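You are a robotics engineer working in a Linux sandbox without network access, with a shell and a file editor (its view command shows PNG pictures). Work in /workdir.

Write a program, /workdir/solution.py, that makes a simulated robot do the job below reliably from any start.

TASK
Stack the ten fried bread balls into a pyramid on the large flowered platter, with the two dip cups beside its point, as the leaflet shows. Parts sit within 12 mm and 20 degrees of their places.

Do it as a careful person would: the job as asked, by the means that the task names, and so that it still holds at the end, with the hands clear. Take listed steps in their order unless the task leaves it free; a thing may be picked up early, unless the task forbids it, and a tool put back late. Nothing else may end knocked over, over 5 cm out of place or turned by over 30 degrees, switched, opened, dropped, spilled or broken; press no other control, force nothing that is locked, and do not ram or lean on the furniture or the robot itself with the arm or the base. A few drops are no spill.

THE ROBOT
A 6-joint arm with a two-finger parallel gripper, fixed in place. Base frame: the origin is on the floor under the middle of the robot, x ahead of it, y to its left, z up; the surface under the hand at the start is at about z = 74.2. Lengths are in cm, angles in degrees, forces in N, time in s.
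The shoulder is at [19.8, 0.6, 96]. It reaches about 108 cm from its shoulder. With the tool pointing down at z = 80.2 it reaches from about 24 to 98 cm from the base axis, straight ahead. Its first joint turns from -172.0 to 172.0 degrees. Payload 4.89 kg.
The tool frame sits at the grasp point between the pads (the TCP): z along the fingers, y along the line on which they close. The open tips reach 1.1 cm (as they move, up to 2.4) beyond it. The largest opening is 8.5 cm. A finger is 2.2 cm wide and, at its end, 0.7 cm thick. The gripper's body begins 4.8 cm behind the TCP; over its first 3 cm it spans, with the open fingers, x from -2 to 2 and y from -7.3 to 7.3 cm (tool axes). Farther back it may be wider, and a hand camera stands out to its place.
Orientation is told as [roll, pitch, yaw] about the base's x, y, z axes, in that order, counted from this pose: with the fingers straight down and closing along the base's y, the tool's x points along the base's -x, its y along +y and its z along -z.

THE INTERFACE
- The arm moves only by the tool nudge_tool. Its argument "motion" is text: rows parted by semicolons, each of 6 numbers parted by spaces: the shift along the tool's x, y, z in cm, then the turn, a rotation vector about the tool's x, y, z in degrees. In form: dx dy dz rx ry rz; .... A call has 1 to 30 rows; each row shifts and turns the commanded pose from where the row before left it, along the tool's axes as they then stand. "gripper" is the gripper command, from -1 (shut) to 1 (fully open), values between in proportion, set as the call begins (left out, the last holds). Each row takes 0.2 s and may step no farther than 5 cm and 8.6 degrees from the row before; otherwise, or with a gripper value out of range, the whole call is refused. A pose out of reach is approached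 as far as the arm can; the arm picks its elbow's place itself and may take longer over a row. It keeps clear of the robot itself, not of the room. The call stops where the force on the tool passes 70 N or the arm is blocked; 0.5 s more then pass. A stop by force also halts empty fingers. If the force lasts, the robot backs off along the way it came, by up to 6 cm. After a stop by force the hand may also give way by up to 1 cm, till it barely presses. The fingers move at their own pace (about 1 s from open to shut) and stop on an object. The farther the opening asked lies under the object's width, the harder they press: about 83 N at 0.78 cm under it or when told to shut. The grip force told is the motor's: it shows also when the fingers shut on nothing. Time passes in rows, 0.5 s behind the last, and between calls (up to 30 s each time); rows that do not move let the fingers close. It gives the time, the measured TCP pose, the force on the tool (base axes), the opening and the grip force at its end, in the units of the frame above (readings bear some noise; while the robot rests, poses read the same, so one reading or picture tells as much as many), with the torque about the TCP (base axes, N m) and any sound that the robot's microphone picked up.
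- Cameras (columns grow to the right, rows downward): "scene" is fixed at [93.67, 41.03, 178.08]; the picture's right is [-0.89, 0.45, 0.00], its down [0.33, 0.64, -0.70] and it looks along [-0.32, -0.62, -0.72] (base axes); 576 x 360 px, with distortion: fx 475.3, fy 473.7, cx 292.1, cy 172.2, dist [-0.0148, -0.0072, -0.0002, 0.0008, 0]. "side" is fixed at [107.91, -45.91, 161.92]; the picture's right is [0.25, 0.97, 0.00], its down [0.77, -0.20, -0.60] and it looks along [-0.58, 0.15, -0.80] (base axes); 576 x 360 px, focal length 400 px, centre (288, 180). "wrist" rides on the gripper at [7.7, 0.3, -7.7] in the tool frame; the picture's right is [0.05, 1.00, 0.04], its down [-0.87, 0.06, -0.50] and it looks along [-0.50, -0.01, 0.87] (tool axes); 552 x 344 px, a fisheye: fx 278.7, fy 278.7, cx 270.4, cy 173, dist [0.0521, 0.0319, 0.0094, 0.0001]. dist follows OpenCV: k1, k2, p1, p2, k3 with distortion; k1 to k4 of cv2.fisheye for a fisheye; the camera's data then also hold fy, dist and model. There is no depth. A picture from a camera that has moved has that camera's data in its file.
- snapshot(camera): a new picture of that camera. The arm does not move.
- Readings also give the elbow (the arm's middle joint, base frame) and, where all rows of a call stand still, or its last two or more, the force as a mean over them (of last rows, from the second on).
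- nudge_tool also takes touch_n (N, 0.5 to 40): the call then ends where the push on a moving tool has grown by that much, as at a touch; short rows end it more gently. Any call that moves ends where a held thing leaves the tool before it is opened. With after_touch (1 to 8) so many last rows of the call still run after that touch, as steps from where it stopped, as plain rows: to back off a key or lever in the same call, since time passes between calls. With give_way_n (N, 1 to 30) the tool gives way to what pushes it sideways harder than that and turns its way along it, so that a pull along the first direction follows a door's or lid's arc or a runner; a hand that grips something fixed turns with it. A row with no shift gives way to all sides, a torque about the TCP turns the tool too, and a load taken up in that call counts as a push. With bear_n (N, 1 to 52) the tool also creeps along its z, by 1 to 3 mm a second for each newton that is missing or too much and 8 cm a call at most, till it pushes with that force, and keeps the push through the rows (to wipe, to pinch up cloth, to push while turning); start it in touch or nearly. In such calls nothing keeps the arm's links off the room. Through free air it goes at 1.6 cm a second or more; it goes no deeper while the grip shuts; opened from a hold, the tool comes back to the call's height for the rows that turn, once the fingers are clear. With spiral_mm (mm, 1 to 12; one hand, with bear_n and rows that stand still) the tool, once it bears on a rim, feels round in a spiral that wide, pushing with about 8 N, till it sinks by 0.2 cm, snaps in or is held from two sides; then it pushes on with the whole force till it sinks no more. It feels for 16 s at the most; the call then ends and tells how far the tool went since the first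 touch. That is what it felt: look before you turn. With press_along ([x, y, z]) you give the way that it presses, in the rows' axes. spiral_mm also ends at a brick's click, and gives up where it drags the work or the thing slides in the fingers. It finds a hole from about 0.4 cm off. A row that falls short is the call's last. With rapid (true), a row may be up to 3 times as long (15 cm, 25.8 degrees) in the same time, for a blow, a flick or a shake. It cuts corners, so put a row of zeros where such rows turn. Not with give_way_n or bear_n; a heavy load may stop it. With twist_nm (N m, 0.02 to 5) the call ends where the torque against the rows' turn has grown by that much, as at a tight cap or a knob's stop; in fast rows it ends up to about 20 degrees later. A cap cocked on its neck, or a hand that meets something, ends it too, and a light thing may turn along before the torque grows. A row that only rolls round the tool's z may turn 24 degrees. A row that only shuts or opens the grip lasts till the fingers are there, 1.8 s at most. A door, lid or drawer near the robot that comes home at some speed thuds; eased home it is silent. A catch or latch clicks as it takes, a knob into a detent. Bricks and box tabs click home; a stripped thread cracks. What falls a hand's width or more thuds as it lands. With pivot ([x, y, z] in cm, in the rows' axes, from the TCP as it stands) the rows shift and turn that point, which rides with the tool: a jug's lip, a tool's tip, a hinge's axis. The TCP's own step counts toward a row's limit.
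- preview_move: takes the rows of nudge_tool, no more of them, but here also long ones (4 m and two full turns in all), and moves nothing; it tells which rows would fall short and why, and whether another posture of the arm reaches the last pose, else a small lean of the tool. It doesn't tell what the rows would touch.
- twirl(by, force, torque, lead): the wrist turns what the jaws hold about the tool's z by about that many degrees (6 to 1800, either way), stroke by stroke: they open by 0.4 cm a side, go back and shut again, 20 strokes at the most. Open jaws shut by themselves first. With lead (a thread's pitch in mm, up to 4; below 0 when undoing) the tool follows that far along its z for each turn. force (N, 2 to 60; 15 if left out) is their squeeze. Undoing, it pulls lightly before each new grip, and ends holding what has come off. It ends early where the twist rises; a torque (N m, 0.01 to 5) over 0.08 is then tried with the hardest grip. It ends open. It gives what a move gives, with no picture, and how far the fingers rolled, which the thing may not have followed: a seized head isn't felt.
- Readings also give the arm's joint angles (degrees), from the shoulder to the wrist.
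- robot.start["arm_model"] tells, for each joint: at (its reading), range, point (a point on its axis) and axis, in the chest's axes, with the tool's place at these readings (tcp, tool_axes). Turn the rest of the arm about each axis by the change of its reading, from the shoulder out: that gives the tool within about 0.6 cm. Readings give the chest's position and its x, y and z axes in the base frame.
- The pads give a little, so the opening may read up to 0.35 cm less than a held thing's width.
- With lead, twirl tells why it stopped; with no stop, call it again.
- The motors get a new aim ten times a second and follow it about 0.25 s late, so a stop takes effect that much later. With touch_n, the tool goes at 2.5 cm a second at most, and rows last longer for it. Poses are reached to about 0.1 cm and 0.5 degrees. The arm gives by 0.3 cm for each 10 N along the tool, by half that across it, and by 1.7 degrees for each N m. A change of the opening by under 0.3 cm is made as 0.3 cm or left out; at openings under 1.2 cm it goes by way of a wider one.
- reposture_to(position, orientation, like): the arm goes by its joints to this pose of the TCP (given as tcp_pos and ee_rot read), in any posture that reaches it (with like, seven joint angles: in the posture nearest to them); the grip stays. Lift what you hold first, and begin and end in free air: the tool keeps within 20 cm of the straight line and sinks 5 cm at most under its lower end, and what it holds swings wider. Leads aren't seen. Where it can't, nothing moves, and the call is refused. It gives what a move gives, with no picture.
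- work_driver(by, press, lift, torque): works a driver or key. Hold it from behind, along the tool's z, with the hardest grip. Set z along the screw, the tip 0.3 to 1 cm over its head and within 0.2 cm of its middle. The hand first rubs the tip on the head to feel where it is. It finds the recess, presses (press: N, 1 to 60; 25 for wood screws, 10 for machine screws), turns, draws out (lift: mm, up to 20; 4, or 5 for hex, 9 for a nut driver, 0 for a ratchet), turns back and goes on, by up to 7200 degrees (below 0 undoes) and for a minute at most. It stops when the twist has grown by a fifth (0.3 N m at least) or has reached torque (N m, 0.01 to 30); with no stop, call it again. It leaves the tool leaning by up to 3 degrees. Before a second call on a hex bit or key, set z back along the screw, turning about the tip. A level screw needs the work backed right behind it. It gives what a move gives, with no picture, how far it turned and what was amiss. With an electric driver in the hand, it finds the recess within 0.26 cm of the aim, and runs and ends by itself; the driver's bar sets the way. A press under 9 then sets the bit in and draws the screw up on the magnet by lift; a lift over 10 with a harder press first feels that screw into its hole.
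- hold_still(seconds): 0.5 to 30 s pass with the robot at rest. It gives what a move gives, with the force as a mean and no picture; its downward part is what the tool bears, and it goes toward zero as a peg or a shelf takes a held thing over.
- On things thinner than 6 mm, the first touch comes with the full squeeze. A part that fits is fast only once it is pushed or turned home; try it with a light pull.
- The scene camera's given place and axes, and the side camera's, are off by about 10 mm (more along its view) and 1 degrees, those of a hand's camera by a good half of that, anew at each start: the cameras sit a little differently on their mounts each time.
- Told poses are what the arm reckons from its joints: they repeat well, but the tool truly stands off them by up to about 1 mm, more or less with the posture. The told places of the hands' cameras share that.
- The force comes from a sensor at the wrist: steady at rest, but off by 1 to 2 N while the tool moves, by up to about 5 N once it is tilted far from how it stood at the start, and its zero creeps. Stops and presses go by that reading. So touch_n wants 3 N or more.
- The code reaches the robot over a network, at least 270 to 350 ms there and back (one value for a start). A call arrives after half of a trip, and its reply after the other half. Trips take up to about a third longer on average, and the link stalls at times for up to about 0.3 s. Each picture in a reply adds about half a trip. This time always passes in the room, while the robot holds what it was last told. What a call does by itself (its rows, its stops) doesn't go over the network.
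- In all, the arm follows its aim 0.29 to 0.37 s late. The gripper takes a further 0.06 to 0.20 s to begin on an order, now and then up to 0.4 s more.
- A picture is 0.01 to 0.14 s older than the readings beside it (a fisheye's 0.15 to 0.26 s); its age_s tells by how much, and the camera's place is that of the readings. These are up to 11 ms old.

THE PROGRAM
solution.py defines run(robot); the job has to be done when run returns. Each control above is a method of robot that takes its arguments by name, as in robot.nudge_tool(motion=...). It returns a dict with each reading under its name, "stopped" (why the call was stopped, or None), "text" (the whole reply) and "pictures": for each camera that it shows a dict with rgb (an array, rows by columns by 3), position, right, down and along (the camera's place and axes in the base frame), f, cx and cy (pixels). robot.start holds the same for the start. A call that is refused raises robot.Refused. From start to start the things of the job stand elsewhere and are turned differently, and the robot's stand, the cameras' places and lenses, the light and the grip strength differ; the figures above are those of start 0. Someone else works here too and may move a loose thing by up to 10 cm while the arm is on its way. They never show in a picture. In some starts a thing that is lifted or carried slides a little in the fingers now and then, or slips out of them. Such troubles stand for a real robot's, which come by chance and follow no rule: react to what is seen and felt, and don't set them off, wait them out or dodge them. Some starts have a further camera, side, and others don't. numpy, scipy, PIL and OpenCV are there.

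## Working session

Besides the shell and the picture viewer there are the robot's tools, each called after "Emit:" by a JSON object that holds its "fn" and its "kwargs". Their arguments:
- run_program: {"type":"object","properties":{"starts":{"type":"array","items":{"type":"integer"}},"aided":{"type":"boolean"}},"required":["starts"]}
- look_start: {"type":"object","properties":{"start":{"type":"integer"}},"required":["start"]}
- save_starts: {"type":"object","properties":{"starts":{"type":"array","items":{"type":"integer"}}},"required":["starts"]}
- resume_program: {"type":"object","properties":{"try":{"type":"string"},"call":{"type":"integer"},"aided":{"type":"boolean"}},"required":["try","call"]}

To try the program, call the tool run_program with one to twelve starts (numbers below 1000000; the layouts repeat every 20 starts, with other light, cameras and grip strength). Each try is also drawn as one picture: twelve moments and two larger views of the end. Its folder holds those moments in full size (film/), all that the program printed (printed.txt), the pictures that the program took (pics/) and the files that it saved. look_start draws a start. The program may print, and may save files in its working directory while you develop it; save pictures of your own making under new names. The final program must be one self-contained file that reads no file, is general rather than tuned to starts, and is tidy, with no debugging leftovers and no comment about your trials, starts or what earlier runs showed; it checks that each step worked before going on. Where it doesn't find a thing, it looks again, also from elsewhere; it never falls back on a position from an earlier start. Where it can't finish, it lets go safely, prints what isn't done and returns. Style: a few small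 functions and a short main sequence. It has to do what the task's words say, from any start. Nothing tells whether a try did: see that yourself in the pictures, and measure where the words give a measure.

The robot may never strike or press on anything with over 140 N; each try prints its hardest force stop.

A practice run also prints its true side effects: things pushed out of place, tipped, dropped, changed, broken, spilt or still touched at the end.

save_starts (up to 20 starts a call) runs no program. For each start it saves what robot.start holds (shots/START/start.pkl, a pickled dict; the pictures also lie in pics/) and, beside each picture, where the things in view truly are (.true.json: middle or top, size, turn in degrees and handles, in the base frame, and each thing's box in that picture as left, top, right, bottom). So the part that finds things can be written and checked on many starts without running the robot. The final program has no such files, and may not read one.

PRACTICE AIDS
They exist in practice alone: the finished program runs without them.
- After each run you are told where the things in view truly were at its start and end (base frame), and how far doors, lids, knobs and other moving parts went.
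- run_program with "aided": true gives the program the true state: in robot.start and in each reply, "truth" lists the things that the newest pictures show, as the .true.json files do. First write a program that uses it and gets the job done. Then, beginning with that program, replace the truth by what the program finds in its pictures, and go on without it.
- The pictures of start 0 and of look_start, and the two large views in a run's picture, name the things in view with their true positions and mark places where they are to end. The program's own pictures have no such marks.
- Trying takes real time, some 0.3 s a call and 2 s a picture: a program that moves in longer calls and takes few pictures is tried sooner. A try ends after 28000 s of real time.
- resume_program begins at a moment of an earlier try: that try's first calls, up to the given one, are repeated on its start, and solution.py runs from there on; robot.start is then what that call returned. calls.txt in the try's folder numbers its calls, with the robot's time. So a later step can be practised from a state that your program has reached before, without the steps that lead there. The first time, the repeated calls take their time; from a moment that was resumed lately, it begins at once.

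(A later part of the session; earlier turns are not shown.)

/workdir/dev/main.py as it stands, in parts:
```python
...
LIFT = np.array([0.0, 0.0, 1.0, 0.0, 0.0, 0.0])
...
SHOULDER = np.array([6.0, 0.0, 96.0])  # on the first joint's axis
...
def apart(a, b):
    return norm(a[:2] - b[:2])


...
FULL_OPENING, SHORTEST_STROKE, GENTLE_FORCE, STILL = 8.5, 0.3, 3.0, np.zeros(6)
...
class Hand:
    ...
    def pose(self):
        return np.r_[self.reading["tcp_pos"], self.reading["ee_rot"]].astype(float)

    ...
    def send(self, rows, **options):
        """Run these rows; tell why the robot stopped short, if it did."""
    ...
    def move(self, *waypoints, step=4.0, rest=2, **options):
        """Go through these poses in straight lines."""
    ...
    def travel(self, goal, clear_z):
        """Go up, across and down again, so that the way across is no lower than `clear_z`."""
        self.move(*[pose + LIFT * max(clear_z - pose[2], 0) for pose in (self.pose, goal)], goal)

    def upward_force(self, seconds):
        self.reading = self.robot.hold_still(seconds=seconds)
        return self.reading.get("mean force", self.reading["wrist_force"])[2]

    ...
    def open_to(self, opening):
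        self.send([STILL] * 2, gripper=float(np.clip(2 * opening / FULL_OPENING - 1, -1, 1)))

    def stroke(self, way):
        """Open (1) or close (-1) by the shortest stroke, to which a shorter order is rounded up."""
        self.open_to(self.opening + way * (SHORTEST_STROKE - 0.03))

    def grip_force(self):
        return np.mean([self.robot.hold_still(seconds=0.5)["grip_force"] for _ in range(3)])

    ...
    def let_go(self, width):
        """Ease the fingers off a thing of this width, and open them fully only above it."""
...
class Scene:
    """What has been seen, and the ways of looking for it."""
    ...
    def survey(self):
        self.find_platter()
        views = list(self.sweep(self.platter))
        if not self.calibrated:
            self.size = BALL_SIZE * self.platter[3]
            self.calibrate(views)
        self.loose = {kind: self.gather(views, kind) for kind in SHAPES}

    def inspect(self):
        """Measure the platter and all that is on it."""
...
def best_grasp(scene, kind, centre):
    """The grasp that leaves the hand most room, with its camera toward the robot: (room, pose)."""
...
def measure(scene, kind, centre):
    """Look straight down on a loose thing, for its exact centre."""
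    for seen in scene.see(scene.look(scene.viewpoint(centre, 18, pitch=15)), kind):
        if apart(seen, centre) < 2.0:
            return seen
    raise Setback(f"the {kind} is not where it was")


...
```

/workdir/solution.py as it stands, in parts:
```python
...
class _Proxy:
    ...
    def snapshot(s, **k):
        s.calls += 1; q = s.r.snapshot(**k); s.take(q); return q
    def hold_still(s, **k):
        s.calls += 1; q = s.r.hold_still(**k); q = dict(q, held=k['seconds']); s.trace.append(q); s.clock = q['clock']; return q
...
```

```bash
cd /workdir && cat dev/x2.py; grep -n "INSPECT" runs/029_start63/log.txt | cut -c1-60; awk '$1>=30 && $1<=50' runs/029_start63/calls.txt; ls runs | tail -20; cat runs/028*/log.txt 2>/dev/null | head -30 | cut -c1-250
```

```text
def run(robot):
    h=Hand(robot); s=Scene(h); s.survey(); s.inspect(); D=s.size; print('D %.2f'%D)
    balls=sorted(s.loose['ball'],key=lambda b:apart(b,SHOULDER))
    def steps(w):
        n=int(np.ceil((D+.15-w)/.3)); h.open_to(D+1); h.open_to(w+n*.3); t=''
        for _ in range(n):
            if h.opening>w+.2: h.open_to(h.opening-.3); t+='!' if h.reading['stopped'] else ''
        return t
    F=lambda:np.mean([robot.hold_still(seconds=.5)['grip_force'] for _ in range(2)])
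    for k,b in enumerate(balls[:7]):
        b=measure(s,'ball',b); g=best_grasp(s,'ball',b)[1]; h.open_to(D+1.3); h.travel(g,g[2]+6)
        steps(D-.3); f0=F(); out='ball %d %.2f:%.1f |'%(k,D-h.opening,f0)
        if k==6:
            h.move(g+.3*LIFT); a=h.upward_force(2); h.open_to(D+.5); print('weight',h.upward_force(2)-a); break
        for x in (np.arange(.45,1.5,.1) if k<3 else (.4,.45,.5,.55,.6,.7,.8,1,1.3,1.6,2)):
            if k<3: t=steps(D-x); out+=' %.2f:%.1f%s'%(D-h.opening,F(),t)
            else: h.open_to(D+2.5); h.open_to(D-.4+x); h.open_to(D-.4); out+=' %.2f>%.2f%s'%(x,D-h.opening,'!' if h.reading['stopped'] else '')
            steps(D-.3); f=F()
            if f<.35*f0: out+=' DENT %.2f:%.1f'%(D-h.opening,f); break
        print(out); h.let_go(D)
2:INSPECT call 33 t 68 filled 0 strays [] off  platter [  50
7:INSPECT call 72 t 147 filled 1 strays [] off 3 platter [  
14:INSPECT call 129 t 247 filled 1 strays [] off 2 platter [
19:INSPECT call 169 t 328 filled 2 strays [] off 1 2 platter
24:INSPECT call 212 t 421 filled 3 strays [] off 3 2 1 platt
29:INSPECT call 257 t 507 filled 4 strays [] off 2 2 3 2 pla
36:INSPECT call 317 t 611 filled 4 strays [] off 0 1 2 2 pla
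41:INSPECT call 360 t 696 filled 5 strays [] off 2 1 2 3 1 p
46:INSPECT call 391 t 752 filled 6 strays [] off 1 1 2 2 1 1
51:INSPECT call 435 t 836 filled 7 strays [] off 4 1 2 - 2 1
56:INSPECT call 480 t 934 filled 8 strays [] off - 2 1 - - 1
63:INSPECT call 526 t 1017 filled 8 strays [] off - 1 2 - - 
68:INSPECT call 565 t 1094 filled 9 strays [] off - - - - - 
73:INSPECT call 613 t 1188 filled 10 strays [] off - - - - -
78:INSPECT call 656 t 1281 filled 11 strays [] off - - - - -
83:INSPECT call 699 t 1374 filled 12 strays [] off - - - - -
30 65.4 s nudge_tool
31 65.8 s snapshot
32 68.1 s nudge_tool
33 68.4 s snapshot
34 72.7 s nudge_tool
35 73.1 s snapshot
36 75.3 s nudge_tool
37 78.2 s nudge_tool
38 78.5 s snapshot
39 81.4 s nudge_tool
40 83.0 s nudge_tool
41 84.7 s nudge_tool
42 86.0 s nudge_tool
43 87.9 s nudge_tool
44 89.2 s hold_still
45 90.6 s hold_still
46 91.9 s hold_still
47 92.2 s snapshot
48 97.9 s nudge_tool
49 98.2 s snapshot
50 102.0 s nudge_tool
026_start44
027_start44
027_start46
027_start48
027_start49
027_start65
027_start67
027_start71
027_start76
028_start42
028_start44
028_start46
029_start42
029_start44
029_start49
029_start60
029_start63
029_start75
029_start77
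029_start78
```

```bash
cd /workdir && cat > dev/x3.py <<'Q'

def run(robot):
    import contextlib
    with open('log.txt','w') as f, contextlib.redirect_stdout(f): _x(robot)
def _x(robot):
    h=Hand(robot); s=Scene(h); s.survey(); s.inspect(); D=s.size; print('D %.2f'%D)
    balls=sorted(s.loose['ball'],key=lambda b:apart(b,SHOULDER)); texts=set()
    def g(w,rows):
        t=h.reading['clock']; h.send(rows,gripper=float(2*w/8.5-1)); r=h.reading
        if r['stopped'] and r['stopped'] not in texts: texts.add(r['stopped']); print('TEXT',r['text'])
        return '%.2f%s(%.1fs,%.0f)'%(h.opening-D,'!' if r['stopped'] else '',r['clock']-t,r['grip_force'])
    tiny=[np.array([0,0,.002*(-1)**i,0,0,0]) for i in range(4)]
    R={'a27':(.27,[STILL]*2),'a30':(.30,[STILL]*2),'a34':(.34,[STILL]*2),'one':(.27,[STILL]),'tiny':(.27,tiny),'tiny31':(.31,tiny)}
    F=lambda:np.mean([robot.hold_still(seconds=.5)['grip_force'] for _ in range(2)])
    for k,b in enumerate(balls[:3]):
        b=measure(s,'ball',b); p=best_grasp(s,'ball',b)[1]; h.open_to(D+1.3); h.travel(p,p[2]+6)
        for name,(st,rows) in R.items():
            for start in (.35,.45,.55):
                h.open_to(D+1.1); h.open_to(D+start); out='%d %6s %.2f'%(k,name,h.opening-D)
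                for _ in range(3): out+=' '+g(h.opening-st,rows)
                f=F(); print(out,'F %.1f'%f,'%.2f'%(robot.hold_still(seconds=.5)['grip_width']-D))
        h.let_go(D)
Q
cat dev/main.py dev/x3.py > solution.py
```

```text
(no output)
```

Emit:
{"fn": "run_program", "kwargs": {"starts": [63,75], "aided": true}}

```text
start 63: the program ran to its end; ended at 780 s after 492 calls; force stops 0; side effects: none; picture: runs/030_start63/film.png
truly, at the start (base frame, cm): fried bread ball middle [12.2, -57.4, 75.8], turned -59.0 degrees; fried bread ball middle [74.0, -22.2, 75.8], turned 161.0 degrees; fried bread ball middle [24.1, -59.2, 75.8], turned -10.0 degrees; fried bread ball middle [83.2, -20.4, 75.8], turned 162.0 degrees; fried bread ball middle [27.6, -51.5, 75.8], turned 134.0 degrees; fried bread ball middle [83.6, -12.8, 75.8], turned -14.0 degrees; fried bread ball middle [21.6, -45.8, 75.8], turned 159.0 degrees; fried bread ball middle [76.1, -13.5, 75.8], turned -108.0 degrees; fried bread ball middle [14.1, -47.8, 75.8], turned -166.0 degrees; fried bread ball middle [69.9, -17.2, 75.8], turned 9.0 degrees; tomato sauce cup middle [35.5, -21.9, 74.7], turned 148.0 degrees; mint chutney cup middle [58.1, -8.3, 74.7], turned 107.0 degrees; steel draining plate middle [77.4, -17.8, 73.7], turned 29.0 degrees; large flowered platter middle [50.0, -35.9, 74.1], turned -114.0 degrees
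truly, at the end (base frame, cm): fried bread ball middle [12.2, -57.4, 75.8], turned -59.0 degrees; fried bread ball middle [74.0, -22.2, 75.8], turned 161.0 degrees; fried bread ball middle [24.1, -59.3, 75.8], turned -10.0 degrees; fried bread ball middle [83.2, -20.4, 75.8], turned 162.0 degrees; fried bread ball middle [27.8, -51.5, 75.8], turned 141.0 degrees; fried bread ball middle [83.6, -12.8, 75.8], turned -14.0 degrees; fried bread ball middle [21.6, -45.8, 75.8], turned 165.0 degrees; fried bread ball middle [76.1, -13.5, 75.8], turned -108.0 degrees; fried bread ball middle [14.2, -47.7, 75.8], turned -159.0 degrees; fried bread ball middle [69.9, -17.2, 75.8], turned 9.0 degrees; tomato sauce cup middle [35.5, -21.9, 74.7], turned 148.0 degrees; mint chutney cup middle [58.1, -8.3, 74.7], turned 107.0 degrees; steel draining plate middle [19.8, -53.8, 73.7], turned 24.0 degrees; large flowered platter middle [50.0, -35.9, 74.1], turned -114.0 degrees; platter leaflet middle [67.3, -59.8, 87.0], turned -143.0 degrees

start 75: the program ran to its end; ended at 801 s after 492 calls; force stops 0; side effects: fried ball broken; picture: runs/030_start75/film.png
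truly, at the start (base frame, cm): fried bread ball middle [38.1, -46.7, 77.0], turned -8.0 degrees; fried bread ball middle [89.4, -2.2, 77.0], turned 23.0 degrees; fried bread ball middle [44.8, -41.2, 77.0], turned -42.0 degrees; fried bread ball middle [93.7, 3.3, 77.0], turned 133.0 degrees; fried bread ball middle [43.9, -35.2, 77.0], turned -71.0 degrees; fried bread ball middle [88.7, 11.3, 77.0], turned 117.0 degrees; fried bread ball middle [34.4, -33.8, 77.0], turned -120.0 degrees; fried bread ball middle [81.3, 6.5, 77.0], turned 32.0 degrees; fried bread ball middle [32.7, -40.7, 77.0], turned 133.0 degrees; fried bread ball middle [82.4, 0.2, 77.0], turned -3.0 degrees; tomato sauce cup middle [63.4, 13.7, 76.0], turned 161.0 degrees; mint chutney cup middle [39.4, -17.3, 76.0], turned 120.0 degrees; steel draining plate middle [38.4, -40.6, 75.0], turned 64.0 degrees; large flowered platter middle [62.5, -19.3, 75.4], turned -142.0 degrees
truly, at the end (base frame, cm): fried bread ball middle [38.1, -46.7, 77.0], turned -8.0 degrees; fried bread ball middle [89.4, -2.2, 77.0], turned 23.0 degrees; fried bread ball middle [44.9, -41.3, 77.0], turned -42.0 degrees; fried bread ball middle [93.7, 3.3, 77.0], turned 133.0 degrees; fried bread ball middle [44.0, -35.3, 77.0], turned -73.0 degrees; fried bread ball middle [88.7, 11.3, 77.0], turned 117.0 degrees; fried bread ball middle [34.5, -33.8, 77.0], turned -118.0 degrees; fried bread ball middle [81.3, 6.5, 77.0], turned 32.0 degrees; fried bread ball middle [32.7, -40.7, 77.0], turned 135.0 degrees; fried bread ball middle [82.4, 0.2, 77.0], turned -3.0 degrees; tomato sauce cup middle [63.4, 13.7, 76.0], turned 161.0 degrees; mint chutney cup middle [39.4, -17.3, 76.0], turned 120.0 degrees;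 steel draining plate middle [38.4, -40.6, 75.0], turned 64.0 degrees; large flowered platter middle [62.5, -19.3, 75.4], turned -142.0 degrees; platter leaflet middle [85.3, -43.5, 88.1], turned -128.0 degrees
```

```bash
cd /workdir && cp dev/main.py solution.py; head -48 runs/030_start63/log.txt | cut -c1-160 | sed 's/s,/,/g' | grep -v -E "^(chest|elbow|joint|moment|ee_rot|tcp|wrist)"; echo; grep -E '^[0-9] ' runs/030_start75/log.txt | sed 's/s,/,/g' | head -54
```

```text
D 4.75
TEXT clock: 83.0
mean force: [0.03, -0.19, 0.76]
grip_width: 4.69
grip_force: 0.7
stopped in row 2: the held thing left the tool; the commanded pose is now the measured one
0    a27 0.37 0.10(1.3,1) -0.06!(2.2,1) -0.03!(1.8,6) F 1.8 -0.23
0    a27 0.46 0.13(1.4,0) 0.76!(1.8,0) 0.53(1.6,0) F 0.1 0.53
0    a27 0.53 0.27(1.4,0) -0.03(1.3,1) 0.10!(1.7,2) F 2.6 -0.20
0    a30 0.37 0.10(1.3,1) -0.26(1.6,3) -0.36(2.0,5) F 4.0 -0.36
0    a30 0.50 0.20(1.3,0) -0.10(1.3,2) 0.27!(2.1,1) F 0.1 -0.29
0    a30 0.56 0.27(1.4,0) -0.00(1.4,1) -0.03!(1.9,5) F 2.7 -0.23
0    a34 0.33 0.04(1.3,0) -0.16!(2.0,2) -0.06!(2.3,6) F 3.9 -0.39
0    a34 0.46 0.17(1.3,0) -0.20(1.4,2) -0.23!(2.3,8) F 0.9 -0.39
0    a34 0.56 0.27(1.3,0) -0.03(1.4,1) -0.20!(2.1,0) F 4.2 -0.23
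TEXT clock: 195.5
mean force: [-0.46, 0.09, 1.29]
grip_width: 4.52
grip_force: 5.9
stopped in row 1: the held thing left the tool; the commanded pose is now the measured one
0    one 0.33 0.04(1.6,0) -0.20(1.8,2) -0.23!(1.8,6) F 2.5 -0.36
0    one 0.40 0.13(1.6,0) -0.16(1.8,1) -0.39(1.4,4) F 3.5 -0.39
0    one 0.56 0.30(1.7,0) -0.03(1.7,0) -0.29(1.4,2) F 2.3 -0.29
TEXT clock: 232.1
mean force: [-0.25, 0.08, 1.56]
grip_width: 4.55

0    a27 0.35 0.06(1.4,0) -0.30(1.9,3) -0.53(1.6,4) F 4.5 -0.57
0    a27 0.51 0.19(1.6,0) -0.05(2.1,1) -0.30!(1.8,0) F 0.9 -0.30
0    a27 0.55 0.28(1.5,0) -0.05(1.4,0) -0.33(1.4,2) F 1.6 -0.33
0    a30 0.35 0.03(1.4,0) -0.24(1.5,1) -0.50!(1.8,1) F 1.1 -0.50
0    a30 0.48 0.19(1.5,0) -0.14(1.4,0) -0.53(1.5,1) F 1.5 -0.50
0    a30 0.58 0.28(1.5,0) -0.01(1.4,0) -0.30(1.4,0) F 0.1 -0.30
0    a34 0.39 0.06(1.4,0) -0.21(1.4,0) -0.53!(1.9,1) F 0.7 -0.50
0    a34 0.48 0.15(1.4,0) -0.14(1.4,0) -0.50(1.5,1) F 1.1 -0.50
0    a34 0.55 0.28(1.4,0) -0.05(1.6,0) -0.37!(1.8,0) F 0.4 -0.33
0    one 0.35 0.06(2.0,0) -0.24(1.8,0) -0.57(1.4,2) F 2.1 -0.57
0    one 0.51 0.19(1.9,0) -0.08(2.0,0) -0.37(1.2,1) F 0.6 -0.37
0    one 0.51 0.22(1.9,0) -0.08(2.0,0) -0.37(1.9,1) F 0.7 -0.37
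0   tiny 0.31 0.03(1.8,0) -0.24(1.8,0) -0.50!(1.9,1) F 0.6 -0.50
0   tiny 0.48 0.19(1.9,0) -0.14(1.9,0) -0.37(1.8,1) F 0.6 -0.37
0   tiny 0.58 0.31(1.9,0) -0.01(1.7,0) -0.30(1.9,0) F 0.5 -0.30
0 tiny31 0.42 0.12(1.8,0) -0.21(1.8,0) -0.57(1.8,2) F 1.9 -0.57
0 tiny31 0.42 0.12(1.8,0) -0.17(1.8,0) -0.44(1.8,1) F 0.8 -0.44
0 tiny31 0.55 0.22(1.8,0) -0.05(1.9,0) -0.33(1.8,1) F 1.1 -0.33
1    a27 0.35 0.03(1.4,0) -0.33(1.5,2) -0.50!(1.7,2) F 1.6 -0.50
1    a27 0.48 0.19(1.5,0) -0.14(1.4,0) -0.37(1.4,1) F 0.9 -0.37
1    a27 0.58 0.31(1.5,0) -0.01(1.4,0) -0.30(1.4,1) F 0.8 -0.30
1    a30 0.42 0.12(1.4,0) -0.17(1.5,0) -0.53(1.6,2) F 1.7 -0.53
1    a30 0.48 0.15(1.4,0) -0.14(1.4,0) -0.41(1.4,1) F 0.8 -0.41
1    a30 0.58 0.28(1.3,0) -0.01(1.4,0) -0.30(1.6,1) F 0.7 -0.30
1    a34 0.39 0.06(1.4,0) -0.30(1.5,1) -0.77(1.9,4) F 4.2 -0.77
1    a34 0.51 0.19(1.5,0) -0.08(1.3,0) -0.50(1.4,2) F 1.4 -0.50
1    a34 0.58 0.28(1.5,0) -0.01(1.5,0) -0.33!(1.9,0) F 0.3 -0.33
1    one 0.39 0.06(1.9,0) -0.21(1.9,0) -0.53(1.5,2) F 1.9 -0.53
1    one 0.42 0.12(2.0,0) -0.17(1.9,0) -0.50(1.9,2) F 1.3 -0.50
1    one 0.58 0.28(2.0,0) -0.01(1.2,0) -0.30(1.9,1) F 0.2 -0.30
1   tiny 0.39 0.12(1.8,0) -0.21(1.9,0) -0.44(1.9,1) F 1.1 -0.44
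1   tiny 0.42 0.12(1.8,0) -0.17(1.9,0) -0.44(1.9,2) F 1.4 -0.44
1   tiny 0.55 0.22(1.8,0) -0.05(1.9,0) -0.33(1.8,1) F 0.9 -0.33
1 tiny31 0.35 0.06(1.9,0) -0.21(1.9,0) -0.57(2.0,2) F 2.1 -0.57
1 tiny31 0.42 0.12(1.9,0) -0.17(1.8,0) -0.44(1.7,1) F 1.1 -0.44
1 tiny31 0.55 0.22(1.8,0) -0.05(1.9,0) -0.33(1.8,1) F 0.9 -0.33
2    a27 0.35 0.03(1.4,0) -0.21(1.4,1) -0.53(1.6,3) F 3.5 -0.53
2    a27 0.42 0.15(1.5,0) -0.14(1.4,1) -0.33(2.3,2) F 1.3 -0.33
2    a27 0.55 0.22(1.5,0) -0.05(1.3,1) -0.37(1.6,2) F 1.8 -0.37
2    a30 0.39 0.12(1.4,0) -0.17(1.4,1) -0.50(1.6,2) F 2.5 -0.50
2    a30 0.48 0.19(1.5,0) -0.08(1.5,1) -0.44(1.6,2) F 2.2 -0.44
2    a30 0.55 0.22(1.5,0) -0.05(1.5,0) -0.24!(1.9,1) F 0.8 -0.30
2    a34 0.42 0.12(1.4,0) -0.17!(2.0,0) -0.57(1.6,3) F 3.3 -0.57
2    a34 0.51 0.19(1.4,0) -0.08(1.4,1) -0.33!(1.9,1) F 0.8 -0.33
2    a34 0.55 0.22(1.4,0) -0.05(1.4,0) -0.33!(2.0,1) F 1.1 -0.33
2    one 0.35 0.03(1.8,0) -0.24(1.9,0) -0.44!(1.7,2) F 1.7 -0.44
2    one 0.42 0.12(1.9,0) -0.17(1.8,0) -0.50(1.5,2) F 2.0 -0.50
2    one 0.58 0.28(2.0,0) -0.01(1.9,0) -0.30(1.9,1) F 0.6 -0.30
2   tiny 0.39 0.12(1.8,0) -0.17(1.8,1) -0.41!(1.8,2) F 1.2 -0.41
2   tiny 0.48 0.15(1.9,0) -0.14(1.8,0) -0.50(2.2,2) F 1.8 -0.50
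2   tiny 0.58 0.31(1.9,0) -0.01(1.8,0) -0.30(1.8,1) F 0.7 -0.30
2 tiny31 0.31 0.03(1.8,0) -0.24(1.9,1) -0.57(2.0,2) F 2.4 -0.57
2 tiny31 0.51 0.19(1.8,0) -0.08(1.9,0) -0.44(1.9,1) F 1.7 -0.44
2 tiny31 0.55 0.22(1.9,0) -0.05(1.8,0) -0.33(1.8,1) F 0.8 -0.33
```

```bash
cd /workdir
cat > dev/x4.py <<'Q'

def run(robot):
    import contextlib
    with open('log.txt','w') as f, contextlib.redirect_stdout(f): _x(robot)
def _x(robot):
    h=Hand(robot); s=Scene(h); s.survey(); s.inspect(); D=s.size; print('D %.2f'%D)
    balls=sorted(s.loose['ball'],key=lambda b:apart(b,SHOULDER))
    st=lambda:'%.2f%s:%.1f'%(h.opening-D,'!' if h.reading['stopped'] else '',h.reading['grip_force'])
    def mv(p,**k):
        try: h.move(p,**k); return ''
        except Setback as e: return '[%s]'%str(e)[15:45]
    for k,b in enumerate(balls[:4]):
        b=measure(s,'ball',b); p=best_grasp(s,'ball',b)[1]; h.open_to(D+1.3); h.travel(p,p[2]+6)
        if k==0:
            h.open_to(D+.5); h.stroke(-1); h.stroke(-1); out='steps '+st(); w=h.opening
            for i in range(1,8): h.open_to(w-.05*i); out+=' '+st()
            print(out)
        else:
            for sq in (.25,.35,.5,.25):
                mv(p+2.2*LIFT,step=1); h.open_to(D+1); h.open_to(D-sq); f0=h.upward_force(.5); out='%d wedge %s |'%(k,st())
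                for z in (1.7,1.4,1.1,.8,.4,0):
                    out+=mv(p+z*LIFT,step=.2)+' %.1f/%.1f'%(h.reading['wrist_force'][2]-f0,h.reading['grip_force'])
                out+=' z %.2f F %.1f up %.1f'%(h.pose[2]-p[2],h.grip_force(),h.upward_force(.5)-f0)
                out+=mv(p+3*LIFT,step=2)+' lifted %s F %.1f'%(st(),h.grip_force())
                T=robot.snapshot(camera='wrist')['truth']; T=T['things'] if isinstance(T,dict) else T
                t=min([t for t in T if 'bread' in t['name']],key=lambda t:norm(t['centre']-h.pose[:3])); out+=' in hand %s tilt %s'%(np.round(t['centre']-h.pose[:3],2),t['tilt'])
                mv(p+.1*LIFT,step=.5)
                for _ in range(3): h.stroke(1)
                print(out)
        h.let_go(D)
Q
cat dev/main.py dev/x4.py > solution.py
```

```text
(no output)
```

Emit:
{"fn": "run_program", "kwargs": {"starts": [63,75,42], "aided": true}}

```text
start 63: the program ran to its end; ended at 577 s after 346 calls; force stops 0; side effects: none; picture: runs/031_start63/film.png
truly, at the start (base frame, cm): fried bread ball middle [12.2, -57.4, 75.8], turned -59.0 degrees; fried bread ball middle [74.0, -22.2, 75.8], turned 161.0 degrees; fried bread ball middle [24.1, -59.2, 75.8], turned -10.0 degrees; fried bread ball middle [83.2, -20.4, 75.8], turned 162.0 degrees; fried bread ball middle [27.6, -51.5, 75.8], turned 134.0 degrees; fried bread ball middle [83.6, -12.8, 75.8], turned -14.0 degrees; fried bread ball middle [21.6, -45.8, 75.8], turned 159.0 degrees; fried bread ball middle [76.1, -13.5, 75.8], turned -108.0 degrees; fried bread ball middle [14.1, -47.8, 75.8], turned -166.0 degrees; fried bread ball middle [69.9, -17.2, 75.8], turned 9.0 degrees; tomato sauce cup middle [35.5, -21.9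, 74.7], turned 148.0 degrees; mint chutney cup middle [58.1, -8.3, 74.7], turned 107.0 degrees; steel draining plate middle [77.4, -17.8, 73.7], turned 29.0 degrees; large flowered platter middle [50.0, -35.9, 74.1], turned -114.0 degrees
truly, at the end (base frame, cm): fried bread ball middle [12.3, -57.4, 75.8], turned -69.0 degrees; fried bread ball middle [74.0, -22.2, 75.8], turned 161.0 degrees; fried bread ball middle [24.3, -59.2, 75.8], turned -10.0 degrees; fried bread ball middle [83.2, -20.4, 75.8], turned 162.0 degrees; fried bread ball middle [27.8, -51.6, 75.8], turned 141.0 degrees; fried bread ball middle [83.6, -12.8, 75.8], turned -14.0 degrees; fried bread ball middle [21.6, -45.8, 75.8], turned 160.0 degrees; fried bread ball middle [76.1, -13.5, 75.8], turned -108.0 degrees; fried bread ball middle [14.3, -48.0, 75.8], turned -159.0 degrees; fried bread ball middle [69.9, -17.2, 75.8], turned 9.0 degrees; tomato sauce cup middle [35.5, -21.9, 74.7], turned 148.0 degrees; mint chutney cup middle [58.1, -8.3, 74.7], turned 107.0 degrees; steel draining plate middle [19.9, -53.8, 73.7], turned 24.0 degrees; large flowered platter middle [50.0, -35.9, 74.1], turned -114.0 degrees

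start 75: the program ran to its end; ended at 594 s after 346 calls; force stops 0; side effects: fried ball broken; fried ball broken; fried ball broken; picture: runs/031_start75/film.png
truly, at the start (base frame, cm): fried bread ball middle [38.1, -46.7, 77.0], turned -8.0 degrees; fried bread ball middle [89.4, -2.2, 77.0], turned 23.0 degrees; fried bread ball middle [44.8, -41.2, 77.0], turned -42.0 degrees; fried bread ball middle [93.7, 3.3, 77.0], turned 133.0 degrees; fried bread ball middle [43.9, -35.2, 77.0], turned -71.0 degrees; fried bread ball middle [88.7, 11.3, 77.0], turned 117.0 degrees; fried bread ball middle [34.4, -33.8, 77.0], turned -120.0 degrees; fried bread ball middle [81.3, 6.5, 77.0], turned 32.0 degrees; fried bread ball middle [32.7, -40.7, 77.0], turned 133.0 degrees; fried bread ball middle [82.4, 0.2, 77.0], turned -3.0 degrees; tomato sauce cup middle [63.4, 13.7, 76.0], turned 161.0 degrees; mint chutney cup middle [39.4, -17.3, 76.0], turned 120.0 degrees; steel draining plate middle [38.4, -40.6, 75.0], turned 64.0 degrees; large flowered platter middle [62.5, -19.3, 75.4], turned -142.0 degrees
truly, at the end (base frame, cm): fried bread ball middle [38.5, -46.7, 76.6], turned -19.0 degrees; fried bread ball middle [89.4, -2.2, 77.0], turned 23.0 degrees; fried bread ball middle [45.3, -41.4, 77.0], turned -43.0 degrees; fried bread ball middle [93.7, 3.3, 77.0], turned 133.0 degrees; fried bread ball middle [44.0, -35.1, 76.9], turned -79.0 degrees; fried bread ball middle [88.7, 11.3, 77.0], turned 117.0 degrees; fried bread ball middle [34.9, -33.8, 77.0], turned -120.0 degrees; fried bread ball middle [81.3, 6.5, 77.0], turned 32.0 degrees; fried bread ball middle [33.0, -40.6, 76.9], turned 137.0 degrees; fried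 bread ball middle [82.4, 0.2, 77.0], turned -3.0 degrees; tomato sauce cup middle [63.4, 13.7, 76.0], turned 161.0 degrees; mint chutney cup middle [39.4, -17.3, 76.0], turned 120.0 degrees; steel draining plate middle [38.9, -40.7, 75.0], turned 64.0 degrees; large flowered platter middle [62.5, -19.3, 75.4], turned -142.0 degrees

start 42: the program ran to its end; ended at 577 s after 345 calls; force stops 0; side effects: none; picture: runs/031_start42/film.png
truly, at the start (base frame, cm): fried bread ball middle [15.0, -61.5, 77.1], turned 31.0 degrees; fried bread ball middle [70.4, -31.6, 77.1], turned 20.0 degrees; fried bread ball middle [27.0, -62.6, 77.1], turned -23.0 degrees; fried bread ball middle [77.6, -29.4, 77.1], turned -161.0 degrees; fried bread ball middle [30.0, -56.1, 77.1], turned -36.0 degrees; fried bread ball middle [75.4, -22.7, 77.1], turned 15.0 degrees; fried bread ball middle [23.0, -52.0, 77.1], turned 141.0 degrees; fried bread ball middle [69.1, -17.8, 77.1], turned 176.0 degrees; fried bread ball middle [17.6, -54.5, 77.1], turned -150.0 degrees; fried bread ball middle [65.8, -26.6, 77.1], turned 101.0 degrees; tomato sauce cup middle [56.4, -15.9, 76.1], turned 178.0 degrees; mint chutney cup middle [20.3, -35.0, 76.1], turned 37.0 degrees; steel draining plate middle [21.7, -57.6, 75.2], turned 31.0 degrees; large flowered platter middle [45.6, -42.0, 75.5], turned -150.0 degrees
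truly, at the end (base frame, cm): fried bread ball middle [15.0, -61.5, 77.1], turned 43.0 degrees; fried bread ball middle [70.4, -31.6, 77.1], turned 20.0 degrees; fried bread ball middle [27.0, -62.7, 77.1], turned -23.0 degrees; fried bread ball middle [77.6, -29.4, 77.1], turned -161.0 degrees; fried bread ball middle [30.0, -56.1, 77.1], turned -23.0 degrees; fried bread ball middle [75.4, -22.7, 77.1], turned 15.0 degrees; fried bread ball middle [23.0, -52.2, 77.1], turned 141.0 degrees; fried bread ball middle [69.1, -17.8, 77.1], turned 176.0 degrees; fried bread ball middle [17.5, -54.7, 77.1], turned -161.0 degrees; fried bread ball middle [65.8, -26.6, 77.1], turned 101.0 degrees; tomato sauce cup middle [56.4, -15.9, 76.1], turned 178.0 degrees; mint chutney cup middle [20.3, -35.0, 76.1], turned 37.0 degrees; steel draining plate middle [21.7, -57.8, 75.2], turned 31.0 degrees; large flowered platter middle [45.6, -42.0, 75.5], turned -150.0 degrees
```

```bash
cd /workdir && cp dev/main.py solution.py; cat runs/031_start{63,75,42}/log.txt | cut -c1-230
```

```text
D 4.75
steps -0.06:1.2 -0.06:0.9 -0.06:1.1 -0.03!:4.2 -0.06!:5.8 0.00!:7.7 -0.23!:1.5 -0.29:3.4
1 wedge -0.23:0.0 | 0.4/0.1 0.9/0.0 2.5/0.9 4.3/3.8[5: the held thing left the too] 1.2/1.1 1.4/2.9 z -0.01 F 2.3 up 1.7 lifted -0.29:2.1 F 1.7 in hand [ 0.02  0.   -1.41] tilt 0
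1 wedge -0.29:0.0 | 0.3/0.0 0.4/0.0 2.3/0.2 0.6/3.9 2.8/2.1 3.3/2.3 z -0.04 F 1.9 up 2.1 lifted -0.26:1.7 F 1.4 in hand [-0.01 -0.01 -1.34] tilt 0
1 wedge -0.46:0.0 | 0.3/0.0 1.3/0.6 0.4/0.1 3.6/3.5 3.8/16.3[2: the held thing left the too] 2.5/6.4 z 0.18 F 2.7 up 1.1 lifted -0.39:2.8 F 2.4 in hand [ 0.05 -0.06 -1.61] tilt 0
1 wedge -0.26:0.0 | 0.6/0.1 0.5/0.0 2.0/0.4 4.8/3.4[5: the held thing left the too] 2.7/1.8 2.8/1.3 z 0.07 F 1.4 up 2.4 lifted -0.23:1.5 F 1.4 in hand [ 0.13 -0.1  -1.46] tilt 0
2 wedge -0.23:0.1 | 0.3/0.2 0.2/0.5 1.4/0.5 5.1/4.1[5: the held thing left the too] 0.2/0.9 1.2/2.1 z 0.04 F 2.4 up 1.3 lifted -0.29:1.7 F 1.7 in hand [ 0.03  0.12 -1.75] tilt 1
2 wedge -0.29:0.0 | 0.6/0.0 0.5/0.0 1.2/0.6 0.8/15.5 0.6/1.2 3.6/3.3 z 0.18 F 3.6 up 3.6 lifted -0.46:3.6 F 3.4 in hand [-0.11 -0.11 -1.55] tilt 0
2 wedge -0.56:0.1 | 0.7/0.0 1.9/1.2 5.8/1.9 9.7/5.6 16.4/9.9[6: the held thing left the too] 1.3/2.5 z -0.58 F 2.9 up 0.6 lifted -0.39:2.8 F 2.8 in hand [ 0.16  0.02 -0.73] tilt 0
2 wedge -0.26:0.0 | 0.2/0.0 0.9/0.1 1.5/0.7 4.1/2.9 2.8/1.9 3.0/2.2 z -0.02 F 1.7 up 2.2 lifted -0.23:1.0 F 1.3 in hand [ 0.13 -0.1  -1.33] tilt 0
3 wedge -0.23:0.1 | 0.4/0.1 0.4/0.1 2.5/0.6 7.5/4.2 13.6/6.2[6: the held thing left the too] 0.9/2.4 z -0.43 F 1.6 up 0.3 lifted -0.23:2.6 F 2.3 in hand [ 0.11  0.08 -0.99] tilt 0
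3 wedge -0.36:0.1 | 0.8/0.0 0.6/0.2 3.1/1.3 8.0/5.8 16.3/8.5[6: the held thing left the too] 1.0/2.0 z -0.60 F 1.9 up 0.7 lifted -0.23:2.0 F 1.7 in hand [ 0.07  0.02 -0.74] tilt 0
3 wedge -0.46:0.1 | 0.6/0.2 0.6/0.0 5.4/3.5 12.3/6.5 16.6/9.7[6: the held thing left the too] 0.8/3.3 z -0.55 F 2.9 up 0.1 lifted -0.43:3.2 F 3.2 in hand [-0.02  0.28 -0.87] tilt 1
3 wedge -0.23:0.0 | 0.7/0.1 0.6/0.0 0.5/0.1 0.7/0.0 3.1/2.3 2.9/2.1 z -0.03 F 1.3 up 2.1 lifted -0.20:1.4 F 0.8 in hand [-0.06  0.1  -1.39] tilt 1
D 4.69
steps -0.05:0.3 -0.05:1.3 -0.05:0.5 -0.08!:2.7 -0.14:1.1 -0.01!:8.1 -0.24:1.9 -0.24:1.9
1 wedge -0.30:0.1 | 0.4/0.1 1.1/0.1 5.4/2.0 10.2/3.2 17.7/5.9 10.3/5.9 z -0.34 F 3.7 up 3.7 lifted -0.24:0.3 F 0.6 in hand [-0.03  0.05 -0.73] tilt 0
1 wedge -0.37:0.0 | 1.0/0.0 1.5/0.0 5.5/2.0 10.2/3.1 20.2/7.0 31.4/14.4 z 0.51 F 13.9 up 22.7[4: the held thing left the too] lifted -0.33!:0.0 F 0.1 in hand [ 0.09  0.16 -3.53] tilt 5
1 wedge -0.50:0.0 | 1.2/0.1 0.9/0.1 1.1/0.1 3.5/1.0 1.2/1.9 7.0/3.8 z 0.24 F 3.8 up 6.5 lifted -0.66:1.9 F 2.0 in hand [-0.03  0.07 -1.78] tilt 6
1 wedge -0.24:0.0 | 0.9/0.0 0.8/0.0 0.8/0.0 1.1/0.0 1.4/0.1 1.1/0.0 z 0.05 F 0.0 up 1.2 lifted -0.24:0.1 F 0.1 in hand [-0.04  0.04 -4.37] tilt 5
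2 wedge -0.24:0.0 | 0.7/0.0 1.1/0.5 4.4/0.6 8.4/2.8 18.5/7.9 17.9/10.8 z 0.08 F 10.8 up 17.7 lifted -0.30:1.3 F 1.4 in hand [-0.1   0.   -1.44] tilt 1
2 wedge -0.37:0.1 | 0.2/0.1 2.8/0.4 7.5/2.6 13.2/5.0 21.0/9.4 32.5/17.8 z 0.53 F 16.9 up 28.9[4: the held thing left the too] lifted 0.39!:1.2 F 0.1 in hand [ 0.27  0.41 -3.31] tilt 4
2 wedge -0.50:0.1 | 1.0/0.1 0.6/0.1 0.7/0.0 3.0/1.3 9.6/2.4 1.7/5.6 z -0.35 F 3.0 up 1.1 lifted -0.60:2.8 F 3.0 in hand [-0.09  0.38 -1.01] tilt 6
2 wedge -0.21:0.1 | 0.4/0.0 1.1/0.0 0.8/0.0 1.0/0.1 0.9/0.8 3.9/1.7 z 0.10 F 1.2 up 1.4 lifted -0.21:0.2 F 0.7 in hand [-0.13  0.33 -1.48] tilt 5
3 wedge -0.21:0.1 | 0.7/0.1 1.5/0.1 4.2/1.2 1.1/0.9 4.6/2.4 0.3/1.4 z -0.11 F 1.1 up 0.5 lifted -0.24:1.1 F 1.2 in hand [ 0.02 -0.07 -1.21] tilt 0
3 wedge -0.37:0.1 | 0.8/0.1 0.6/0.1 4.7/1.0 10.6/4.2 18.6/7.0 29.6/13.5 z 0.47 F 12.4 up 21.2[4: the held thing left the too] lifted -0.37!:0.0 F 0.0 in hand [-0.02  0.07 -3.78] tilt 7
3 wedge -0.50:0.1 | 0.2/0.0 0.0/0.1 0.7/0.0 1.5/0.2 5.8/0.5 0.8/0.3 z -0.22 F 1.0 up 0.5 lifted -0.44:1.3 F 1.1 in hand [ 0.   -0.11 -1.47] tilt 6
3 wedge -0.30:0.0 | 0.5/0.0 1.2/0.0 0.8/0.0 1.4/0.1 0.9/0.1 2.1/0.2 z -0.07 F 0.4 up 1.9 lifted -0.24:0.0 F 0.1 in hand [ 0.01 -0.1  -4.77] tilt 7
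D 4.44
steps -0.04:1.5 -0.04:1.5 -0.04:1.6 -0.04:2.0 0.39!:1.1 -0.15:3.2 -0.25!:3.8 -0.25:3.8
1 wedge -0.20:0.0 | 0.3/0.0 0.7/0.1 2.9/1.7 8.7/4.3 18.7/12.4[6: the held thing left the too] 1.8/1.9 z -0.70 F 2.1 up 0.7 lifted -0.15:2.3 F 1.9 in hand [-0.09 -0.04 -0.61] tilt 0
1 wedge -0.31:0.1 | 1.4/0.1 1.5/0.1 5.3/2.4 2.0/8.5[2: the held thing left the too] 3.0/3.3 2.0/3.2 z 0.03 F 3.4 up 1.8 lifted -0.28:3.1 F 3.0 in hand [-0.17 -0.03 -1.43] tilt 0
1 wedge -0.44:0.1 | 1.3/0.1 1.9/0.1 0.4/5.1 5.2/4.3 6.5/4.5[5: the held thing left the too] 1.1/3.7 z -0.02 F 3.6 up 1.0 lifted -0.41:3.6 F 3.8 in hand [-0.15 -0.06 -1.39] tilt 0
1 wedge -0.20:0.1 | 0.8/0.1 0.6/0.3 0.9/0.4 5.4/2.8 2.7/1.6 1.9/1.3 z -0.07 F 1.3 up 1.5 lifted -0.20:1.3 F 1.0 in hand [-0.14  0.05 -1.3 ] tilt 0
2 wedge -0.20:0.1 | 0.5/0.0 0.8/0.1 4.9/1.8 1.2/1.1 4.8/3.6 5.0/4.5 z -0.01 F 4.1 up 4.7 lifted -0.15:3.0 F 2.9 in hand [ 0.02  0.   -1.36] tilt 0
2 wedge -0.31:0.0 | 0.4/0.1 2.0/0.9 4.2/2.7 0.4/4.6 2.1/4.7 6.8/5.0 z 0.27 F 5.1 up 6.7 lifted -0.20:4.4 F 4.3 in hand [ 0.03  0.05 -1.62] tilt 0
2 wedge -0.47:0.0 | 0.5/0.0 4.4/1.4 9.6/3.3 18.2/9.9 31.7/12.6 31.2/20.9 z 0.18 F 9.3 up 23.1[4: the held thing left the too] lifted -0.47!:0.0 F 0.1 in hand [ 0.06 -0.01 -3.39] tilt 0
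2 wedge -0.20:0.0 | -0.3/0.0 0.6/0.2 1.5/1.1 0.2/5.4 6.2/4.7[5: the held thing left the too] 0.2/3.2 z 0.02 F 3.5 up -0.4 lifted -0.31:3.5 F 3.4 in hand [-0.13  0.01 -1.36] tilt 0
3 wedge -0.25:0.0 | 0.4/0.1 1.6/0.2 5.3/1.8 12.2/4.8 20.5/9.9[3: the held thing left the too] 1.2/3.2 z -0.36 F 3.0 up 0.5 lifted -0.15:3.0 F 2.7 in hand [-0.13 -0.03 -0.96] tilt 0
3 wedge -0.28:0.0 | 0.8/0.1 1.7/0.3 5.0/3.0 0.5/4.3 4.8/4.2 6.2/5.3 z 0.06 F 4.9 up 5.1 lifted -0.25:3.6 F 4.1 in hand [-0.07  0.05 -1.42] tilt 0
3 wedge -0.52:0.1 | 0.8/0.0 4.1/1.5 8.7/4.6 14.1/9.2 25.0/14.0 8.9/6.7 z -0.73 F 5.8 up 7.5 lifted -0.44:4.5 F 5.0 in hand [-0.06  0.04 -0.51] tilt 0
3 wedge -0.28:0.0 | 0.6/0.0 1.0/0.0 4.6/1.9 6.9/3.9 3.8/3.0 3.9/1.7 z -0.04 F 2.1 up 3.2 lifted -0.25:1.6 F 1.9 in hand [-0.06  0.07 -1.37] tilt 0
```

```bash
cd /workdir
cat > dev/x5.py <<'Q'

def run(robot):
    import contextlib
    with open('log.txt','w') as f, contextlib.redirect_stdout(f): _x(robot)
def _x(robot):
    h=Hand(robot); s=Scene(h); s.survey(); s.inspect(); D=s.size; print('D %.2f'%D)
    balls=sorted(s.loose['ball'],key=lambda b:apart(b,SHOULDER)); n=[0]
    def g(w,one):
        n[0]+=1
        h.send([np.array([0,0,0,0,0,.2*(-1)**n[0]])] if one else [STILL]*2,gripper=float(2*w/8.5-1)); r=h.reading
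        return '%.2f%s:%.0f'%(h.opening-D,'!' if r['stopped'] else '',r['grip_force'])
    for k,(b,(ask,one)) in enumerate(zip(balls,((.27,1),(.34,1),(.22,1),(.22,0),(.38,1),(.38,0)))):
        b=measure(s,'ball',b); p=best_grasp(s,'ball',b)[1]; h.open_to(D+1.3); h.travel(p,p[2]+6); out='ask %.2f one %d'%(ask,one)
        for i in range(6):
            h.open_to(D+1.1); h.open_to(D+.5); h.stroke(-1); h.stroke(-1); t=h.reading['clock']
            out+=' | %.2f '%(h.opening-D)+g(h.opening-ask,one); t=h.reading['clock']-t
            f=h.grip_force(); out+=' %.2f:%.1f'%(robot.hold_still(seconds=.5)['grip_width']-D,f)
        print(out,'t %.1f'%t); h.let_go(D)
    out='air'
    for ask in (.08,.1,.12,.14,.16,.18,.2,.22,.24,.28,.32,.36,.38,.4,.42,.46,.5):
        h.open_to(D+1.1); h.open_to(D); w=h.opening; g(w-ask,0); out+=' %.2f>%.2f,%.2f'%(ask,w-h.opening,w-robot.hold_still(seconds=.5)['grip_width'])
    print(out)
Q
cat dev/main.py dev/x5.py > solution.py
```

```text
(no output)
```

Emit:
{"fn": "run_program", "kwargs": {"starts": [63,75], "aided": true}}

```text
start 63: the program ran to its end; ended at 740 s after 473 calls; force stops 0; side effects: none; picture: runs/032_start63/film.png
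truly, at the start (base frame, cm): fried bread ball middle [12.2, -57.4, 75.8], turned -59.0 degrees; fried bread ball middle [74.0, -22.2, 75.8], turned 161.0 degrees; fried bread ball middle [24.1, -59.2, 75.8], turned -10.0 degrees; fried bread ball middle [83.2, -20.4, 75.8], turned 162.0 degrees; fried bread ball middle [27.6, -51.5, 75.8], turned 134.0 degrees; fried bread ball middle [83.6, -12.8, 75.8], turned -14.0 degrees; fried bread ball middle [21.6, -45.8, 75.8], turned 159.0 degrees; fried bread ball middle [76.1, -13.5, 75.8], turned -108.0 degrees; fried bread ball middle [14.1, -47.8, 75.8], turned -166.0 degrees; fried bread ball middle [69.9, -17.2, 75.8], turned 9.0 degrees; tomato sauce cup middle [35.5, -21.9, 74.7], turned 148.0 degrees; mint chutney cup middle [58.1, -8.3, 74.7], turned 107.0 degrees; steel draining plate middle [77.4, -17.8, 73.7], turned 29.0 degrees; large flowered platter middle [50.0, -35.9, 74.1], turned -114.0 degrees
truly, at the end (base frame, cm): fried bread ball middle [12.3, -57.3, 75.8], turned -59.0 degrees; fried bread ball middle [74.0, -22.2, 75.8], turned 161.0 degrees; fried bread ball middle [24.2, -59.2, 75.8], turned -9.0 degrees; fried bread ball middle [83.2, -20.4, 75.8], turned 162.0 degrees; fried bread ball middle [27.7, -51.4, 75.8], turned 135.0 degrees; fried bread ball middle [83.6, -12.8, 75.8], turned -14.0 degrees; fried bread ball middle [21.6, -45.8, 75.8], turned 161.0 degrees; fried bread ball middle [76.2, -13.5, 75.8], turned -108.0 degrees; fried bread ball middle [14.2, -47.8, 75.8], turned -159.0 degrees; fried bread ball middle [70.0, -17.2, 75.8], turned 3.0 degrees; tomato sauce cup middle [35.5, -21.9, 74.7], turned 148.0 degrees; mint chutney cup middle [58.1, -8.3, 74.7], turned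 107.0 degrees; steel draining plate middle [77.5, -17.8, 73.7], turned 29.0 degrees; large flowered platter middle [50.0, -35.9, 74.1], turned -114.0 degrees; rice dumpling middle [105.5, 3.4, 75.3], turned 125.0 degrees; platter leaflet middle [67.3, -59.8, 87.0], turned -143.0 degrees

start 75: the program ran to its end; ended at 771 s after 479 calls; force stops 0; side effects: none; picture: runs/032_start75/film.png
truly, at the start (base frame, cm): fried bread ball middle [38.1, -46.7, 77.0], turned -8.0 degrees; fried bread ball middle [89.4, -2.2, 77.0], turned 23.0 degrees; fried bread ball middle [44.8, -41.2, 77.0], turned -42.0 degrees; fried bread ball middle [93.7, 3.3, 77.0], turned 133.0 degrees; fried bread ball middle [43.9, -35.2, 77.0], turned -71.0 degrees; fried bread ball middle [88.7, 11.3, 77.0], turned 117.0 degrees; fried bread ball middle [34.4, -33.8, 77.0], turned -120.0 degrees; fried bread ball middle [81.3, 6.5, 77.0], turned 32.0 degrees; fried bread ball middle [32.7, -40.7, 77.0], turned 133.0 degrees; fried bread ball middle [82.4, 0.2, 77.0], turned -3.0 degrees; tomato sauce cup middle [63.4, 13.7, 76.0], turned 161.0 degrees; mint chutney cup middle [39.4, -17.3, 76.0], turned 120.0 degrees; steel draining plate middle [38.4, -40.6, 75.0], turned 64.0 degrees; large flowered platter middle [62.5, -19.3, 75.4], turned -142.0 degrees
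truly, at the end (base frame, cm): fried bread ball middle [38.1, -46.7, 77.0], turned -9.0 degrees; fried bread ball middle [89.4, -2.2, 77.0], turned 23.0 degrees; fried bread ball middle [44.9, -41.2, 77.0], turned -43.0 degrees; fried bread ball middle [93.7, 3.3, 77.0], turned 133.0 degrees; fried bread ball middle [44.0, -35.2, 77.0], turned -72.0 degrees; fried bread ball middle [88.7, 11.3, 77.0], turned 117.0 degrees; fried bread ball middle [34.4, -33.8, 77.0], turned -119.0 degrees; fried bread ball middle [81.4, 6.5, 77.0], turned 31.0 degrees; fried bread ball middle [32.7, -40.7, 77.0], turned 137.0 degrees; fried bread ball middle [82.4, 0.2, 77.0], turned -3.0 degrees; tomato sauce cup middle [63.4, 13.7, 76.0], turned 161.0 degrees; mint chutney cup middle [39.4, -17.3, 76.0], turned 120.0 degrees; steel draining plate middle [87.1, 3.0, 75.0], turned 57.0 degrees; large flowered platter middle [62.5, -19.3, 75.4], turned -142.0 degrees; rice dumpling middle [101.9, 38.2, 76.4], turned 157.0 degrees; rice dumpling middle [107.5, 35.4, 76.4], turned -79.0 degrees
```

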